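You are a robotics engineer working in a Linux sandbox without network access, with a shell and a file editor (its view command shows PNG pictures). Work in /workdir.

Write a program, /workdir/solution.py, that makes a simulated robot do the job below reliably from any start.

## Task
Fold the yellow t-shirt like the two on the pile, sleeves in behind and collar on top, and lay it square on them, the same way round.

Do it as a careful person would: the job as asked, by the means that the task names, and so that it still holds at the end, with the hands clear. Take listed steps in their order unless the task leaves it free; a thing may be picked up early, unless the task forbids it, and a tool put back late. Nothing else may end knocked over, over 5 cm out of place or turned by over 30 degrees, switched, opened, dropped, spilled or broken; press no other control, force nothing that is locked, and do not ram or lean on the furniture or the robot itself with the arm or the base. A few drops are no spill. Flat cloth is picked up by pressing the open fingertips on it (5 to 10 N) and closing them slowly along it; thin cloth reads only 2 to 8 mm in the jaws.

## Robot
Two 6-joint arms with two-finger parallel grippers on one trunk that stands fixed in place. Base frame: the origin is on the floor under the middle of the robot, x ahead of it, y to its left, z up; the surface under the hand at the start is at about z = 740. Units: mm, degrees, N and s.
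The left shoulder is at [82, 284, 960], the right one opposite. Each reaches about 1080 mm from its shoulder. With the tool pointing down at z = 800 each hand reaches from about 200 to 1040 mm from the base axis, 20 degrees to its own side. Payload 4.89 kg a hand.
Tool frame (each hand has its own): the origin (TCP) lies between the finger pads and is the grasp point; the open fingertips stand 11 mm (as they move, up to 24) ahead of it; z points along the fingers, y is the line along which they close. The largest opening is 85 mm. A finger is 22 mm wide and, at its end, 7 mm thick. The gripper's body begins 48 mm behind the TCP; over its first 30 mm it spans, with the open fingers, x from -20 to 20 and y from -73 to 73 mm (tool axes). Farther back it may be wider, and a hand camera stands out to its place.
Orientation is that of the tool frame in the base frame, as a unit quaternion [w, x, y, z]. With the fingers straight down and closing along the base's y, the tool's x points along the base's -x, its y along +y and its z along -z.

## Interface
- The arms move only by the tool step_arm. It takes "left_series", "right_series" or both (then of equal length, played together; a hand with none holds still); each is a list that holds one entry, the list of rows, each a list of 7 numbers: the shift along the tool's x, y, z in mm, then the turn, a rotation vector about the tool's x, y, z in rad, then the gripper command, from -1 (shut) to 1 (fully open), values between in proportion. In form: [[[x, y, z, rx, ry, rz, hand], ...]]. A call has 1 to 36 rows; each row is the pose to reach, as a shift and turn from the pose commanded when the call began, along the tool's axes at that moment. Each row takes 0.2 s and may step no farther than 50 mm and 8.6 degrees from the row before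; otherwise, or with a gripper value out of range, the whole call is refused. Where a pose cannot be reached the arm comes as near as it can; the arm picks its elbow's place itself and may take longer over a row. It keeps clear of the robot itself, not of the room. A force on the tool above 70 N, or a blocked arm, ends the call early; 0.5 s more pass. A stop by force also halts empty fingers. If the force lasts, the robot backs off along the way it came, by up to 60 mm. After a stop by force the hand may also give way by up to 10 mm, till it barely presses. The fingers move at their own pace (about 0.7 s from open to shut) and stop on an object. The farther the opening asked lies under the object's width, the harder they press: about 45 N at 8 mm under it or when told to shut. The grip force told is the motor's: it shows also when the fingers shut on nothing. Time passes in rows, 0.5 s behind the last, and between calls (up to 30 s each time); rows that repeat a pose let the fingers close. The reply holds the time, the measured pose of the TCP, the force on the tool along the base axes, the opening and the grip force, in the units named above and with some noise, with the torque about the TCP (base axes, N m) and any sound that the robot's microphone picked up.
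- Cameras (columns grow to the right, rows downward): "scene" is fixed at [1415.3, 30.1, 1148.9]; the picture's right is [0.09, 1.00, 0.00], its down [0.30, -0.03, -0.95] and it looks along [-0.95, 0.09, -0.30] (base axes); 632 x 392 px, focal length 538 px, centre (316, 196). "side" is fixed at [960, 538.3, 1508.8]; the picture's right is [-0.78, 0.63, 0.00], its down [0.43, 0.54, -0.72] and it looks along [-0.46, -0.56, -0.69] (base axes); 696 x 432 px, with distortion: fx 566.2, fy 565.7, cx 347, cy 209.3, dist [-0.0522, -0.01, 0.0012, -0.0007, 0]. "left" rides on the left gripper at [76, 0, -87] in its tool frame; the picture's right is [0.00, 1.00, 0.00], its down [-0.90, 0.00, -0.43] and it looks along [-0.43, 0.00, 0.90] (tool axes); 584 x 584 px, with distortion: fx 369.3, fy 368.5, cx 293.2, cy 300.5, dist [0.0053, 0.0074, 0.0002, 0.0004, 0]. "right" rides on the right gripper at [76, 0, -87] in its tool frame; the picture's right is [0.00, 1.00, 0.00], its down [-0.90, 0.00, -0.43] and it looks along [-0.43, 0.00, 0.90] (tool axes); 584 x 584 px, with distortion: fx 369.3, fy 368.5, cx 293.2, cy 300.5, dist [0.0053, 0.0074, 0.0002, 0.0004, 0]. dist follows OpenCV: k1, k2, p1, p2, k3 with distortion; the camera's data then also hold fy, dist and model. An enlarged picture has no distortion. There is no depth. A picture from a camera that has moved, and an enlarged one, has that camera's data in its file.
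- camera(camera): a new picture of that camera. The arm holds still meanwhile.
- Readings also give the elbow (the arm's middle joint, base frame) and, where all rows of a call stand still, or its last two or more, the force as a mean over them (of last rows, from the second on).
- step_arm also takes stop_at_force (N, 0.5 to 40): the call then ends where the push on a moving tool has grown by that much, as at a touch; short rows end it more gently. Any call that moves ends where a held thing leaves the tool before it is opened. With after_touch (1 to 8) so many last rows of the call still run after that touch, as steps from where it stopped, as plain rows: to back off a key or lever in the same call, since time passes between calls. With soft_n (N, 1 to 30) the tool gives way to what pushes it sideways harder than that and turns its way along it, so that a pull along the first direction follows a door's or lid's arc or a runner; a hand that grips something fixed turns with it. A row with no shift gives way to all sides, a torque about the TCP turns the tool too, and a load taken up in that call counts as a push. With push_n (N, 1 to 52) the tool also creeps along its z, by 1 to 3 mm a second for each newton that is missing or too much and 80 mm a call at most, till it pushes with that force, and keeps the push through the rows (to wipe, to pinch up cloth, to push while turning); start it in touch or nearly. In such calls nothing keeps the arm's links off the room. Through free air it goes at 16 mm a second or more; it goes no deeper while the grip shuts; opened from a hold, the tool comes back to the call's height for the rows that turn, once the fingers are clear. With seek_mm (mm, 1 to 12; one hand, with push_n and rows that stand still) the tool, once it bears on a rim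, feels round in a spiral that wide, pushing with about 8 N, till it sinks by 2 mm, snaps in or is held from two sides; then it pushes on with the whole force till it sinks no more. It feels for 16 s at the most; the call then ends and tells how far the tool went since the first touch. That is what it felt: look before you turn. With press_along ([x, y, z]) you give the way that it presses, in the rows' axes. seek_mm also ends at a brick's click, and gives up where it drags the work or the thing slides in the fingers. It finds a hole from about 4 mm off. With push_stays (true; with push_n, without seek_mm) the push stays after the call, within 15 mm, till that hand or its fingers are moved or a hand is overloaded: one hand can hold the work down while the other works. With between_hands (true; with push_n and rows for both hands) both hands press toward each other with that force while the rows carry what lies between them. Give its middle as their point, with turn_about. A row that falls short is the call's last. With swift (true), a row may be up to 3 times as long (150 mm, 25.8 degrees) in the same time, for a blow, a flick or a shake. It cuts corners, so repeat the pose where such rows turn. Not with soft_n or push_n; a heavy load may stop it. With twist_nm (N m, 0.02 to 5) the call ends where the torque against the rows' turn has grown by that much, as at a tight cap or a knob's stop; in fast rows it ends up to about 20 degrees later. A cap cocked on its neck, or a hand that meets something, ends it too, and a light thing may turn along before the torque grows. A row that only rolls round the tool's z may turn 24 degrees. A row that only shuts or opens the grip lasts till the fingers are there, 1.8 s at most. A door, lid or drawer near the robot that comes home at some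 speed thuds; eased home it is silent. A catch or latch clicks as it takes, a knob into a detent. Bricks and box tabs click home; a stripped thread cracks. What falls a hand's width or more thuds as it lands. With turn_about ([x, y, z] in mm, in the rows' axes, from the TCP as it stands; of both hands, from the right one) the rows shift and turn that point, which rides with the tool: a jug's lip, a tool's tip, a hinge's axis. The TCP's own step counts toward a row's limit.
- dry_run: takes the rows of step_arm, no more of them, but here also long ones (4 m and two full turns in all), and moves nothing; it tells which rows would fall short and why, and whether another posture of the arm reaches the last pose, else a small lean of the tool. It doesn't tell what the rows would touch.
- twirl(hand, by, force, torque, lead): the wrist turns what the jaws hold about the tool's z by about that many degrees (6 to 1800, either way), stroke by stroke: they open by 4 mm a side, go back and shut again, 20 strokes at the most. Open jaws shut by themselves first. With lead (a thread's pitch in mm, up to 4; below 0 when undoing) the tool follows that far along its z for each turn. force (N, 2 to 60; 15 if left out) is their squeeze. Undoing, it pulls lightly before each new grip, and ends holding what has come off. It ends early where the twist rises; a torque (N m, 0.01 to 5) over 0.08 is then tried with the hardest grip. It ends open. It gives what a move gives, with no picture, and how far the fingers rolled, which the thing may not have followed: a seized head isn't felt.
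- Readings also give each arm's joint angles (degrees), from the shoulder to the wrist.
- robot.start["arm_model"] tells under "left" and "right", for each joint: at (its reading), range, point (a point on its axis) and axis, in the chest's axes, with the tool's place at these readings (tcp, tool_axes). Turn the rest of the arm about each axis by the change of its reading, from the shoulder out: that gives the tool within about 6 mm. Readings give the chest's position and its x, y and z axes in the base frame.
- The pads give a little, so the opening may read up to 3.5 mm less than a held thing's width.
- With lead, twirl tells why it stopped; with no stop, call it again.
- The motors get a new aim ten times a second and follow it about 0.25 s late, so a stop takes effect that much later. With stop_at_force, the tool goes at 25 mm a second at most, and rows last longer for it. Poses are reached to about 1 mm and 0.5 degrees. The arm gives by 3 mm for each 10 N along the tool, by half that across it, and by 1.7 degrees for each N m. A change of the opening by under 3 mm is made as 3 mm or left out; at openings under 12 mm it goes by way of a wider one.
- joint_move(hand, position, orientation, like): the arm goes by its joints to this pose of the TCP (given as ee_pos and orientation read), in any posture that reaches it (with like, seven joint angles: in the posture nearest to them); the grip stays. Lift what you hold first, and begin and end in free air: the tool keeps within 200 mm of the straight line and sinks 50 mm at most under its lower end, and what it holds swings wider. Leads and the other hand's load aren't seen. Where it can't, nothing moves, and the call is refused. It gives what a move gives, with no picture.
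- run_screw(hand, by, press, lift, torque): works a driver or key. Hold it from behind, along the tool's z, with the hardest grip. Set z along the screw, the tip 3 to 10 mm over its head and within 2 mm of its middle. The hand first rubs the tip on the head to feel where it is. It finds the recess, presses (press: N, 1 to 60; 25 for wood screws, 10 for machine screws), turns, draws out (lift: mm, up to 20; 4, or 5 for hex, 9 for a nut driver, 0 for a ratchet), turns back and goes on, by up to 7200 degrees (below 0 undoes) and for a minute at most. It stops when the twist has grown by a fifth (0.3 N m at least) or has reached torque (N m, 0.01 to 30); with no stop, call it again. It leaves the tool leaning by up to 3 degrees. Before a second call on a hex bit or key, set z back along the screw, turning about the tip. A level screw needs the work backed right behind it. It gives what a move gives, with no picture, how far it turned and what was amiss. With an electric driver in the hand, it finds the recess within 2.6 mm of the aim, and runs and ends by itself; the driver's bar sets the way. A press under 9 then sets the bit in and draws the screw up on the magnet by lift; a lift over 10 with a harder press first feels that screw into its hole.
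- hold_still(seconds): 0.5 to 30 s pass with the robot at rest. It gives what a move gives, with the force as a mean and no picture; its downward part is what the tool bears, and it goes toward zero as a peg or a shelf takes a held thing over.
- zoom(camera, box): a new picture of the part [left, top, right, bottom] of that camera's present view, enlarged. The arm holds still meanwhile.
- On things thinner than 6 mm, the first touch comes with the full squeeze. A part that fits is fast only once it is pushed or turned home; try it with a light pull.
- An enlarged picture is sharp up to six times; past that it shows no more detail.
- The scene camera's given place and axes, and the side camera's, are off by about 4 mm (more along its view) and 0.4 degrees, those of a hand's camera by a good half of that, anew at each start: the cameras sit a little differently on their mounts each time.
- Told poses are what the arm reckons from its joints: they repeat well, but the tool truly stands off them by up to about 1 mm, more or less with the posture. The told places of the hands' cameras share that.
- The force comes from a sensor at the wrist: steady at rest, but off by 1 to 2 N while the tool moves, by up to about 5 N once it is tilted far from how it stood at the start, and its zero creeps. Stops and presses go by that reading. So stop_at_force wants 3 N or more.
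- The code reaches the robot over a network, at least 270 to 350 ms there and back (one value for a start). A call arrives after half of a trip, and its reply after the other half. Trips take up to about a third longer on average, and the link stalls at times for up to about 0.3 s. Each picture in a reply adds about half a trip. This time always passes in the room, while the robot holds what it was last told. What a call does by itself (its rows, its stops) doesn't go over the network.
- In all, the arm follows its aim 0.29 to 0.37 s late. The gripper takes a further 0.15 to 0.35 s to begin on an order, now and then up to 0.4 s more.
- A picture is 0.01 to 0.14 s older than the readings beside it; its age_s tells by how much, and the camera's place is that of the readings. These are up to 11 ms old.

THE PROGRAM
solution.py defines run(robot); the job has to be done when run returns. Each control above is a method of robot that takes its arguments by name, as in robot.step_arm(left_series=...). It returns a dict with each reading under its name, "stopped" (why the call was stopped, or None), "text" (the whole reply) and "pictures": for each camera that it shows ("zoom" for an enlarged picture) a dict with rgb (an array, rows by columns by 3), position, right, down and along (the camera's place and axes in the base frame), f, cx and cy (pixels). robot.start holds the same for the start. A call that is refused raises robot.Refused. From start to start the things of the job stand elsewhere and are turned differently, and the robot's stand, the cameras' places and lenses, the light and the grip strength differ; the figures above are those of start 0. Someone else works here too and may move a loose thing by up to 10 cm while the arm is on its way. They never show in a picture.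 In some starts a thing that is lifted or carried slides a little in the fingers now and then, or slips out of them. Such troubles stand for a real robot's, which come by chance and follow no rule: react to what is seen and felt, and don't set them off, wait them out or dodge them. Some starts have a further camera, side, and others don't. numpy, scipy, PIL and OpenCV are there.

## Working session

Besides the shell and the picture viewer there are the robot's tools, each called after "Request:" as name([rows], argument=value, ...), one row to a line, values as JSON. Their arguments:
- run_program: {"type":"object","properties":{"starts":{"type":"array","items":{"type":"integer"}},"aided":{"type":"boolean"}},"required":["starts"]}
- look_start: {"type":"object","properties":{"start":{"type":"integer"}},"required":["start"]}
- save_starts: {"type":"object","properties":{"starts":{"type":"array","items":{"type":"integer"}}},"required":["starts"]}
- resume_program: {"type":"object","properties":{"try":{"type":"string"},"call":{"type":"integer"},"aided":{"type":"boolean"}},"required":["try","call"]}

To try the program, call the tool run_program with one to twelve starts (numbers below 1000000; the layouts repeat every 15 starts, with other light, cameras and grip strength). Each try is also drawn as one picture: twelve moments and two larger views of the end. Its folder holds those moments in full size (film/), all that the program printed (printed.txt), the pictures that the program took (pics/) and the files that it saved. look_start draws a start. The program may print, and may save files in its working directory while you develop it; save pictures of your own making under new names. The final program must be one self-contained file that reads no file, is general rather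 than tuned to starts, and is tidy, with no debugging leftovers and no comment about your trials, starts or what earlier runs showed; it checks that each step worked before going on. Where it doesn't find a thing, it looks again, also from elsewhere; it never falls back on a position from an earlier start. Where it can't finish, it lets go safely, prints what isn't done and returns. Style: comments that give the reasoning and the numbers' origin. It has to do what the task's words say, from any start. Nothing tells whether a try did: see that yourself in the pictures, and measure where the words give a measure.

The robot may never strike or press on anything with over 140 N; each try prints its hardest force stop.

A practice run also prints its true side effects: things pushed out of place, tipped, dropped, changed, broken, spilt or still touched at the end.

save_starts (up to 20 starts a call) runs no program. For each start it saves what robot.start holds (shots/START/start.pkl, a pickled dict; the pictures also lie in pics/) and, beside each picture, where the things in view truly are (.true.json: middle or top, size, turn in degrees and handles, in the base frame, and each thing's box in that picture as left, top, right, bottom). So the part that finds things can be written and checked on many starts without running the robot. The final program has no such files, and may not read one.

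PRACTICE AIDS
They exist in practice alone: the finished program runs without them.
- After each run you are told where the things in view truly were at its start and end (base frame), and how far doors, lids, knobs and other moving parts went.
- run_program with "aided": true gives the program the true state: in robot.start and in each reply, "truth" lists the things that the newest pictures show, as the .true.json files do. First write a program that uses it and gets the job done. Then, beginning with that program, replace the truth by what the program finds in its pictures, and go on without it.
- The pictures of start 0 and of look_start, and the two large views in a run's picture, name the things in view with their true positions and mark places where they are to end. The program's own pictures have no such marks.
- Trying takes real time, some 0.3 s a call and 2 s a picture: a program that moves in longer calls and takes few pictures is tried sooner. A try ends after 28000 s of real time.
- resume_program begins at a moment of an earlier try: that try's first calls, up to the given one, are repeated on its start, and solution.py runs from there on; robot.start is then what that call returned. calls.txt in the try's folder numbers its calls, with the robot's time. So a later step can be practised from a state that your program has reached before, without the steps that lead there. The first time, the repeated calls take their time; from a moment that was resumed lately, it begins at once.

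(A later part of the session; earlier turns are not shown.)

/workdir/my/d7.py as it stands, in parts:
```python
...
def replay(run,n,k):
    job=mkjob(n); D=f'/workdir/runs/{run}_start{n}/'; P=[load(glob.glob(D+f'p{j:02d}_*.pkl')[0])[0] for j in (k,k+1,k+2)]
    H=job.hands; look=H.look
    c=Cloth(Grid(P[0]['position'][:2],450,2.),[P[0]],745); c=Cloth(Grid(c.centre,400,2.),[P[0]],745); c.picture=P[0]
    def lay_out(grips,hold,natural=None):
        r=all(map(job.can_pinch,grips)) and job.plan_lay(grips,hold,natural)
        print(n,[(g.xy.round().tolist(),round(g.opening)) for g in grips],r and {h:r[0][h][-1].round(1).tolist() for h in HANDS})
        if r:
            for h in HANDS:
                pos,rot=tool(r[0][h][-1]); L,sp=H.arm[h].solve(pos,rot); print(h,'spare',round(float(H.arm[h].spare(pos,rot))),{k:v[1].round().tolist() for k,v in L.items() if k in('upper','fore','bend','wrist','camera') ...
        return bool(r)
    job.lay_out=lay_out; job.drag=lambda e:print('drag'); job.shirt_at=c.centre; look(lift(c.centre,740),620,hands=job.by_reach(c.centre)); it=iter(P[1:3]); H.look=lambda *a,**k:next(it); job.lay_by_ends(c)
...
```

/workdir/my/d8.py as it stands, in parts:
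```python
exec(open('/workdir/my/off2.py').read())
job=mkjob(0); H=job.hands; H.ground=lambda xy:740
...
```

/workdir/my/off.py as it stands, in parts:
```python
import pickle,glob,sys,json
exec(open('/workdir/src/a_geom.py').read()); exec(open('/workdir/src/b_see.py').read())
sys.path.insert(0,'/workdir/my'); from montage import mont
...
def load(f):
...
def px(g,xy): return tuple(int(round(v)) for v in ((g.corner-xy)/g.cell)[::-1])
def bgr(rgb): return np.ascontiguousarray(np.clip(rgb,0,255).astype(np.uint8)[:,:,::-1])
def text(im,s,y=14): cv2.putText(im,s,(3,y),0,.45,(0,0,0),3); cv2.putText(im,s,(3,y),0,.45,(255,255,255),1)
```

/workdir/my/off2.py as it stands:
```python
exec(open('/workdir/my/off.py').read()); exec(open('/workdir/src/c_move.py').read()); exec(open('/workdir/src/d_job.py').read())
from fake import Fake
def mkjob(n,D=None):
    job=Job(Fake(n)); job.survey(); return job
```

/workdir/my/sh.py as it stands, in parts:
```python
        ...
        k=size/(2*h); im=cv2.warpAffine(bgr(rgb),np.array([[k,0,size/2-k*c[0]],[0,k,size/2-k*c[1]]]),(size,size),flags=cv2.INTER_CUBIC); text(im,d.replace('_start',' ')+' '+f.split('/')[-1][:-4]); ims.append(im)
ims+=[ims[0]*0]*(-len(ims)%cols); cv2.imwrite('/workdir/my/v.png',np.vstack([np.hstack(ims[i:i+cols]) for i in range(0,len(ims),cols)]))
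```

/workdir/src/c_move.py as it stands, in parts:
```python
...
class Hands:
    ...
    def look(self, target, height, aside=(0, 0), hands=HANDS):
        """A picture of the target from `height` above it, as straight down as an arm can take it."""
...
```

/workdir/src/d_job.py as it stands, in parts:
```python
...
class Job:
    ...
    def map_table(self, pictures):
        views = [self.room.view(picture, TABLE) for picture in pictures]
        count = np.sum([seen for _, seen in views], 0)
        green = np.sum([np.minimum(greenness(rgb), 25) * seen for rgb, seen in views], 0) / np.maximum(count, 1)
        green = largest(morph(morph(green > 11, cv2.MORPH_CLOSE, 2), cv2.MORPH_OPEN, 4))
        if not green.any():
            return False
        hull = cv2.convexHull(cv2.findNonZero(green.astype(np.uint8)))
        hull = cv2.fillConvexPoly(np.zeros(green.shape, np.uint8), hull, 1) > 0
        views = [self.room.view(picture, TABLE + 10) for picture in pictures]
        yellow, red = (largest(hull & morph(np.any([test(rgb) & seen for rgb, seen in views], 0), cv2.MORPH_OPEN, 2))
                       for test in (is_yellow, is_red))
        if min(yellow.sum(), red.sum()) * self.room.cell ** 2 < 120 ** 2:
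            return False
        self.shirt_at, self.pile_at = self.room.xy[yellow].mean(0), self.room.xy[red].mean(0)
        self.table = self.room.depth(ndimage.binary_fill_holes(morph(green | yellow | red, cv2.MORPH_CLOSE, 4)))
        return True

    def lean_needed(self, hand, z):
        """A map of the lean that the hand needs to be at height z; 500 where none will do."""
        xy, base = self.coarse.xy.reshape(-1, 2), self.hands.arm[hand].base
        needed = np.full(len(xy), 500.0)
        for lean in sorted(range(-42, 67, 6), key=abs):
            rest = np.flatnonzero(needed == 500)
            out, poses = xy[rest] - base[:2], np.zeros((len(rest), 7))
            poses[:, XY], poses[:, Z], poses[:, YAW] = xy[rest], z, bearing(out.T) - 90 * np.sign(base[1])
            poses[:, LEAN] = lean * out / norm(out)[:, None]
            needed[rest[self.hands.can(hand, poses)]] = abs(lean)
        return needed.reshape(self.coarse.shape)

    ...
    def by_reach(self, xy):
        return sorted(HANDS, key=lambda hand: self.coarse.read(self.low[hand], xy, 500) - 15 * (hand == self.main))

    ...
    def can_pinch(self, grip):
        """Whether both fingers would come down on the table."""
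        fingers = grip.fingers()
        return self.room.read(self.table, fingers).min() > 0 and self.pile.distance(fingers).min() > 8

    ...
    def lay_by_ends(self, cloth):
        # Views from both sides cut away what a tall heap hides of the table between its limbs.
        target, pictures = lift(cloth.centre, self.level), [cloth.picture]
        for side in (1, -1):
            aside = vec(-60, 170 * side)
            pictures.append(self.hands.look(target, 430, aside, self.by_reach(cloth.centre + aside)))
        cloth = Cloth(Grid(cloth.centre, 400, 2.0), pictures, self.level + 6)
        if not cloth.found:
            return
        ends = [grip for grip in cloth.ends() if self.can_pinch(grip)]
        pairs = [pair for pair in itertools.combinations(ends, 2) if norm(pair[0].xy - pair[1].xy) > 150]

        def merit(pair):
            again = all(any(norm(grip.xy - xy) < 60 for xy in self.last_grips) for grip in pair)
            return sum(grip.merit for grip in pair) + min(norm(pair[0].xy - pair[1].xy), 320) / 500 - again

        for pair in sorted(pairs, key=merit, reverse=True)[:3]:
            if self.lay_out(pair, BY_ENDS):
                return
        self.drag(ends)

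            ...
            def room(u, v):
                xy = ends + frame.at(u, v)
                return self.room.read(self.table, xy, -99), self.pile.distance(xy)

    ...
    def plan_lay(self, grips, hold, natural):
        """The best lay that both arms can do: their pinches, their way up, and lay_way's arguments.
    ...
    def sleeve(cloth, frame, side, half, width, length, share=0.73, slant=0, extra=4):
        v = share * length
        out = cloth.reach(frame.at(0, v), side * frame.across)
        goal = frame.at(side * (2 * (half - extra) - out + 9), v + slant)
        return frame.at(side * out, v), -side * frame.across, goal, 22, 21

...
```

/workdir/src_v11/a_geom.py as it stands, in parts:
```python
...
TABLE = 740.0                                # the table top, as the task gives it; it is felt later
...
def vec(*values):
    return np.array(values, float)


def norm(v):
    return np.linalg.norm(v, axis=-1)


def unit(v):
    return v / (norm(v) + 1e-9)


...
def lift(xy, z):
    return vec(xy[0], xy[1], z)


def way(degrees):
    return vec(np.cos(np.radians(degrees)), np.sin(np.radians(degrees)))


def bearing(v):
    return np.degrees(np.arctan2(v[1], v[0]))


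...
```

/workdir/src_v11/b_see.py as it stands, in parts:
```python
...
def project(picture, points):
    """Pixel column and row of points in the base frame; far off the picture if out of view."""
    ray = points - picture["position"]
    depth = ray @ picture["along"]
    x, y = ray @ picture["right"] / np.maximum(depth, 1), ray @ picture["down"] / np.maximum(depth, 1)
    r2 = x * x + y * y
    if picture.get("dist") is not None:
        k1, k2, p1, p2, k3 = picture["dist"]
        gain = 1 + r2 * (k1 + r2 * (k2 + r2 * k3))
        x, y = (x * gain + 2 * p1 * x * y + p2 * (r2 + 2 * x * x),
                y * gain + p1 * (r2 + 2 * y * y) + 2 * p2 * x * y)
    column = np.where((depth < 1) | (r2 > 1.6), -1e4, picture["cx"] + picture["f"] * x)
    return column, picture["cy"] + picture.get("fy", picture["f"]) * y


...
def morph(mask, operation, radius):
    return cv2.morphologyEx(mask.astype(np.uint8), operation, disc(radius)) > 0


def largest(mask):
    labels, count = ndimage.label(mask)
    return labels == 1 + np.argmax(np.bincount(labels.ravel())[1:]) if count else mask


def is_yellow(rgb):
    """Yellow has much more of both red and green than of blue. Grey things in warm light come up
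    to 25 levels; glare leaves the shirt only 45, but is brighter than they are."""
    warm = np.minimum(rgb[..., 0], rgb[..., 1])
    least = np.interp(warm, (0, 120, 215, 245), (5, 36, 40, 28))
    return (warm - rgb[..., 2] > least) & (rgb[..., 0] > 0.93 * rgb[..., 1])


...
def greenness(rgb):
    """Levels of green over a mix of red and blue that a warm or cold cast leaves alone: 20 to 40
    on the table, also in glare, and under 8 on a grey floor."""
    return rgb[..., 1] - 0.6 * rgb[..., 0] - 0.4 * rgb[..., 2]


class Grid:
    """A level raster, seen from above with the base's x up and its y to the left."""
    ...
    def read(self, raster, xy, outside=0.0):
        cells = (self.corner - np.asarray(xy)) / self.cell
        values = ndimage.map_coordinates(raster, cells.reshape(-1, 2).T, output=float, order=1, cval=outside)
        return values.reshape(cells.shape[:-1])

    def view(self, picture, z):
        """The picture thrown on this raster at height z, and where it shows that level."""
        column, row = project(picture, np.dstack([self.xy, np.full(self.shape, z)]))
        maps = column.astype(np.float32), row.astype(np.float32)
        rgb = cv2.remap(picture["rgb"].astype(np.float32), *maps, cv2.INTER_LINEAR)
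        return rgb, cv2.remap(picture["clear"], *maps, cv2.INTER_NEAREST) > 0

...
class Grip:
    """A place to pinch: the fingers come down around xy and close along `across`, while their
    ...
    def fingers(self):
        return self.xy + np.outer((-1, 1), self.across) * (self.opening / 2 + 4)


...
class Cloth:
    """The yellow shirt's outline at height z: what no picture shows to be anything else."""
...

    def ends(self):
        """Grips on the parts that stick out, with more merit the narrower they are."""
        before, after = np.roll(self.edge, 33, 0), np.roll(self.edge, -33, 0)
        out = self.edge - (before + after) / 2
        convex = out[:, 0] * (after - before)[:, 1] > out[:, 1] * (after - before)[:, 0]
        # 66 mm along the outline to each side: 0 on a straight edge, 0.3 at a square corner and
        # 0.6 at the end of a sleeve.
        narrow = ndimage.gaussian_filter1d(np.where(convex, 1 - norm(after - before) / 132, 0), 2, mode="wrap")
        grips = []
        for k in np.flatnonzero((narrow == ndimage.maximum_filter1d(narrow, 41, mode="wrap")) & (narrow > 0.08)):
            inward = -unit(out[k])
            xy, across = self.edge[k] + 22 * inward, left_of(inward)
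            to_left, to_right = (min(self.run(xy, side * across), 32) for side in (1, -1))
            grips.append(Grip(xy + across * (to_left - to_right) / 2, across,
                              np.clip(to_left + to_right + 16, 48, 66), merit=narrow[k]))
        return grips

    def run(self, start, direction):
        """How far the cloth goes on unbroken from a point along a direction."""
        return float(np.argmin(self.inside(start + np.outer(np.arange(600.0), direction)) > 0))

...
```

```bash
cd /workdir && python - <<'E'
p='src/b_see.py'; s=open(p).read()
a=s.index("    def ends(self):"); b=s.index("    def run(self, start")
s=s[:a]+'''    def ends(self, usable):
        """Grips on the parts that stick out, with more merit the narrower they are. Each is as near
        its part's tip as is `usable`, for the tip may hang over the table's edge."""
        before, after = np.roll(self.edge, 33, 0), np.roll(self.edge, -33, 0)
        out = self.edge - (before + after) / 2
        convex = out[:, 0] * (after - before)[:, 1] > out[:, 1] * (after - before)[:, 0]
        # 66 mm along the outline to each side: 0 on a straight edge, 0.3 at a square corner and
        # 0.6 at the end of a sleeve.
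        narrow = ndimage.gaussian_filter1d(np.where(convex, 1 - norm(after - before) / 132, 0), 2, mode="wrap")
        grips = []
        for k in np.flatnonzero((narrow == ndimage.maximum_filter1d(narrow, 41, mode="wrap")) & (narrow > 0.08)):
            for depth, twist in itertools.product((22, 32, 42, 54, 66), (90, 65, 115)):
                xy, across = self.edge[k] - depth * unit(out[k]), way(bearing(-out[k]) + twist)
                to_left, to_right = (min(self.run(xy, side * across), 32) for side in (1, -1))
                grip = Grip(xy + across * (to_left - to_right) / 2, across,
                            np.clip(to_left + to_right + 16, 48, 66), merit=narrow[k])
                if usable(grip):
                    grips.append(grip)
                    break
        return grips

'''+s[b:]
open(p,'w').write(s)
p='src/d_job.py'; s=open(p).read()
s=s.replace("ends = [grip for grip in cloth.ends() if self.can_pinch(grip)]","ends = cloth.ends(self.can_pinch)")
open(p,'w').write(s)
E
cat > my/d9.py <<'E'
"""replay the first grips on the real pictures of a run; draw them"""
exec(open('/workdir/my/off2.py').read())
ims=[]
def replay(run,n,k):
    job=mkjob(n); D=f'/workdir/runs/{run}_start{n}/'; P=[load(glob.glob(D+f'p{j:02d}_*.pkl')[0])[0] for j in (k,k+1,k+2)]
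    job.map_table([load(f)[0] for f in sorted(glob.glob(D+'p0[1-4]_s.pkl'))])
    H=job.hands; look=H.look
    c=Cloth(Grid(P[0]['position'][:2],450,2.),[P[0]],745); c=Cloth(Grid(c.centre,400,2.),[P[0]],745); c.picture=P[0]
    g=Grid(c.centre,200,1.5); im=bgr(g.view(P[0],745)[0]); im[abs(job.room.read(job.table,g.xy))<.8]=(255,0,0)
    def lay_out(grips,hold,natural=None):
        r=all(map(job.can_pinch,grips)) and job.plan_lay(grips,hold,natural)
        print(n,[(x.xy.round().tolist(),round(x.merit,2)) for x in grips],r and (r[2].tolist(),r[3],r[4]))
        for x in grips: cv2.line(im,*[px(g,f) for f in x.fingers()],(0,0,255) if r else (0,0,0),2)
        return bool(r)
    job.lay_out=lay_out; job.drag=lambda *e:print('drag'); job.shirt_at=c.centre; look(lift(c.centre,740),620,hands=job.by_reach(c.centre)); it=iter(P[1:3]); H.look=lambda *a,**k:next(it); job.lay_by_ends(c)
    text(im,f'{n}:{k}'); ims.append(im)
for a in sys.argv[1:]: r,n,k=a.split(':'); replay(r,int(n),int(k))
ims+=[ims[0]*0]*(-len(ims)%6); cv2.imwrite('/workdir/my/v.png',np.vstack([np.hstack(ims[i:i+6]) for i in range(0,len(ims),6)]))
E
rm -f my/v.png; python my/d9.py $(for s in 0 2 3 4 5 7 8 9 10 12 13 14; do echo 011:$s:7; done)
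```

```text
0 [([757.0, 188.0], np.float64(0.57)), ([784.0, -21.0], np.float64(0.6))] ([340.0, -210.0], 190, (0, 0))
2 [([626.0, 19.0], np.float64(0.57)), ([715.0, -173.0], np.float64(0.69))] ([270.0, -320.0], 170, (0, 0))
3 [([746.0, -95.0], np.float64(0.57)), ([867.0, -267.0], np.float64(0.65))] ([330.0, -410.0], 180, (0, 0))
4 [([706.0, -123.0], np.float64(0.56)), ([819.0, -307.0], np.float64(0.33))] ([330.0, -410.0], 180, (0, 0))
5 [([626.0, 127.0], np.float64(0.59)), ([713.0, -66.0], np.float64(0.68))] ([320.0, -330.0], 190, (0, 0))
7 [([673.0, 461.0], np.float64(0.53)), ([730.0, 266.0], np.float64(0.62))] ([330.0, -280.0], 190, (0, 0))
8 [([737.0, -92.0], np.float64(0.58)), ([882.0, -252.0], np.float64(0.33))] ([320.0, -400.0], 180, (0, 0))
9 [([782.0, -117.0], np.float64(0.57)), ([847.0, -294.0], np.float64(0.65))] ([360.0, -420.0], 180, (0, 0))
10 [([667.0, 93.0], np.float64(0.53)), ([754.0, -70.0], np.float64(0.64))] ([280.0, -200.0], 170, (0, 0))
12 [([702.0, -8.0], np.float64(0.55)), ([771.0, -196.0], np.float64(0.34))] ([320.0, -350.0], 180, (0, 0))
13 [([638.0, 445.0], np.float64(0.56)), ([683.0, 239.0], np.float64(0.61))] ([330.0, -270.0], 190, (0, 0))
14 [([718.0, 158.0], np.float64(0.53)), ([766.0, -40.0], np.float64(0.68))] ([300.0, -320.0], 190, (0, 0))
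```

View /workdir/my/v.png

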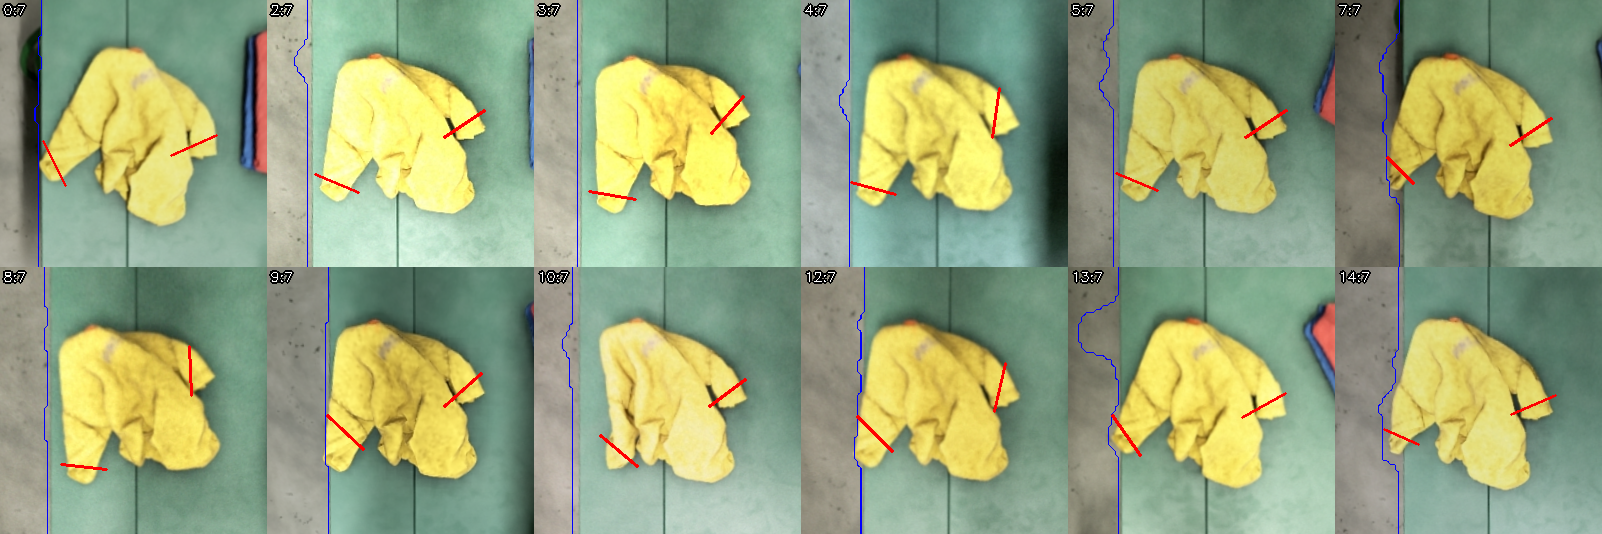

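```bash
cd /workdir && python - <<'E'
p='src/b_see.py'; s=open(p).read()
s=s.replace('''                to_left, to_right = (min(self.run(xy, side * across), 32) for side in (1, -1))
''','''                # Where the cloth goes on, it may be another part's: that finger stays close.
                runs = vec(self.run(xy, across), self.run(xy, -across))
                to_left, to_right = np.where(runs < 30, runs, 16)
''').replace("np.clip(to_left + to_right + 16, 48, 66), merit","max(to_left + to_right + 16, 48), merit")
open(p,'w').write(s)
p='src/d_job.py'; s=open(p).read()
a=s.index("        if not green.any():"); b=s.index("        views = [self.room.view(picture, TABLE + 10)")
s=s[:a]+'''        # The things on the table lie between green and green, along x or along y.
        between = np.any([ndimage.binary_closing(np.pad(green, 60), np.ones(line))[60:-60, 60:-60]
                          for line in ((101, 1), (1, 101))], 0)
'''+s[b:]
s=s.replace("largest(hull & morph(","largest(between & morph(")
open(p,'w').write(s)
E
rm -f my/v.png; python my/d9.py $(for s in 0 2 3 4 5 7 8 9 10 12 13 14; do echo 011:$s:7; done) | sed 's/np.float64//g'
```

```text
0 [([757.0, 188.0], (0.57)), ([784.0, -21.0], (0.6))] ([340.0, -210.0], 190, (0, 0))
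2 [([626.0, 19.0], (0.57)), ([715.0, -173.0], (0.69))] ([270.0, -320.0], 170, (0, 0))
3 [([746.0, -95.0], (0.57)), ([867.0, -267.0], (0.65))] ([330.0, -410.0], 180, (0, 0))
4 [([706.0, -123.0], (0.56)), ([827.0, -309.0], (0.33))] ([330.0, -410.0], 180, (0, 0))
5 [([626.0, 127.0], (0.59)), ([713.0, -66.0], (0.68))] ([320.0, -330.0], 190, (0, 0))
7 [([687.0, 450.0], (0.53)), ([730.0, 266.0], (0.62))] ([330.0, -280.0], 190, (0, 0))
8 [([737.0, -92.0], (0.58)), ([890.0, -252.0], (0.33))] ([320.0, -400.0], 180, (0, 0))
9 [([748.0, -112.0], (0.57)), ([847.0, -294.0], (0.65))] ([360.0, -420.0], 180, (0, 0))
10 [([667.0, 93.0], (0.53)), ([754.0, -70.0], (0.64))] ([280.0, -200.0], 170, (0, 0))
12 [([687.0, -10.0], (0.55)), ([779.0, -198.0], (0.34))] ([320.0, -350.0], 180, (0, 0))
13 [([638.0, 445.0], (0.56)), ([683.0, 239.0], (0.61))] ([330.0, -270.0], 190, (0, 0))
14 [([718.0, 158.0], (0.53)), ([766.0, -40.0], (0.68))] ([300.0, -320.0], 190, (0, 0))
```

View /workdir/my/v.png

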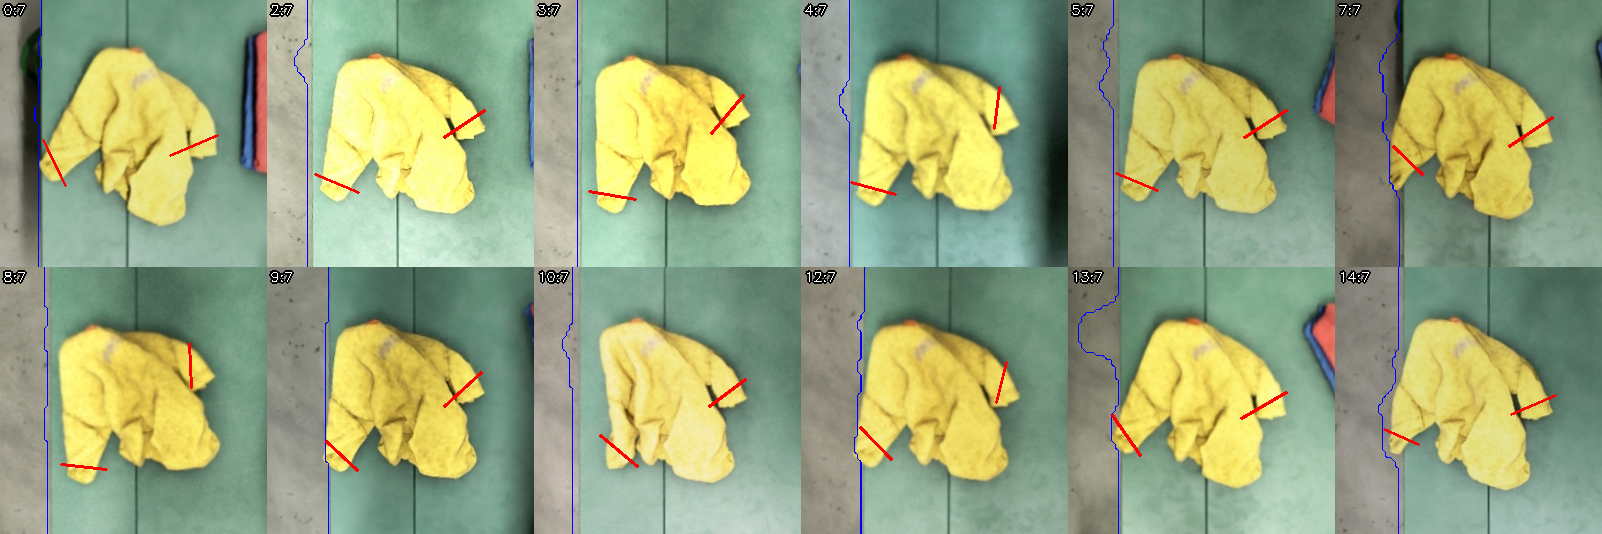

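```bash
cd /workdir && python - <<'E'
p='src/d_job.py'; s=open(p).read()
old=s[s.index("        count = np.sum([seen for _, seen in views], 0)"):s.index("        green = largest(morph(morph(green > 11")]
s=s.replace(old,'''        bare = [seen & ~morph(is_yellow(rgb), cv2.MORPH_DILATE, 1) for rgb, seen in views]
        green = sum(np.minimum(greenness(rgb), 25) * shown for (rgb, _), shown in zip(views, bare)) / np.maximum(sum(bare), 1)
''')
open(p,'w').write(s)
E
cat > my/d10.py <<'E'
exec(open('/workdir/my/off2.py').read())
ims=[]
for n in map(int,sys.argv[2].split(',')):
    job=mkjob(n); D=f'/workdir/runs/{sys.argv[1]}_start{n}/'; P=[load(f)[0] for f in sorted(glob.glob(D+'p0[1-4]_s.pkl'))]; job.map_table(P)
    g=Grid(job.shirt_at+vec(-150,-80),430,2.2); V=[g.view(p,740) for p in P]; im=bgr(sum(r*s[...,None] for r,s in V)/np.maximum(sum(s for r,s in V),1)[...,None]); im[abs(job.room.read(job.table,g.xy))<1.2]=(255,0,0); text(im,str(n)); ims.append(im)
ims+=[ims[0]*0]*(-len(ims)%4); cv2.imwrite('/workdir/my/v.png',np.vstack([np.hstack(ims[i:i+4]) for i in range(0,len(ims),4)]))
E
rm -f my/v.png; python my/d10.py 011 0,2,3,4,5,7,8,9,10,12,13,14
```

```text
(no output)
```

View /workdir/my/v.png

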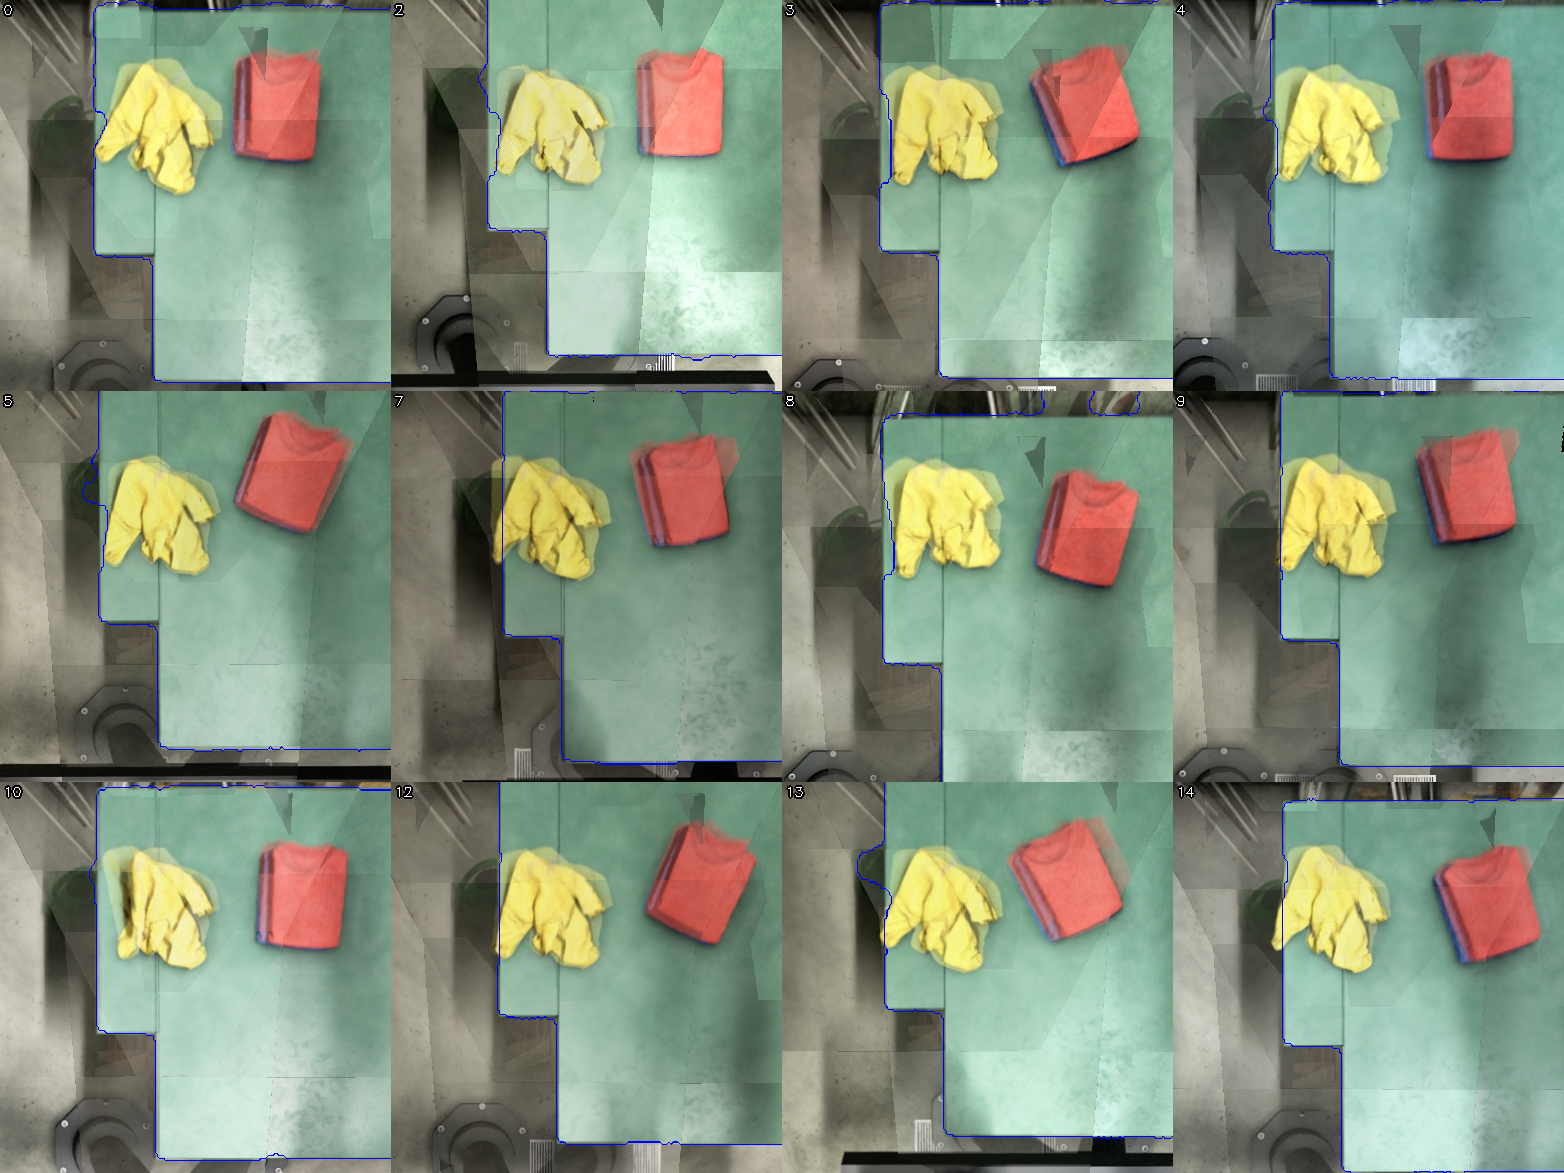

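```bash
cd /workdir && python - <<'E'
p='src/d_job.py'; s=open(p).read()
a=s.index("        green = largest(morph(morph(green > 11"); b=s.index("    def lean_needed")
s=s[:a]+'''        table = np.pad(largest(morph(morph(green > 11, cv2.MORPH_CLOSE, 2), cv2.MORPH_OPEN, 4)), 60)
        # Along x and y, bridge up to 500 mm that things on it hide, and cut off what is under 200 long.
        table = ndimage.binary_closing(table, np.ones((101, 1))) | ndimage.binary_closing(table, np.ones((1, 101)))
        table = ndimage.binary_opening(ndimage.binary_opening(table, np.ones((41, 1))), np.ones((1, 41)))[60:-60, 60:-60]
        views = [self.room.view(picture, TABLE + 10) for picture in pictures]
        yellow, red = (largest(table & morph(np.any([test(rgb) & seen for rgb, seen in views], 0), cv2.MORPH_OPEN, 2))
                       for test in (is_yellow, is_red))
        if min(yellow.sum(), red.sum()) * self.room.cell ** 2 < 120 ** 2:
            return False
        self.shirt_at, self.pile_at = self.room.xy[yellow].mean(0), self.room.xy[red].mean(0)
        self.table = self.room.depth(table)
        return True

'''+s[b:]
open(p,'w').write(s)
E
rm -f my/v.png; python my/d10.py 011 0,2,3,5,7,8,13,14
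```

```text
(no output)
```

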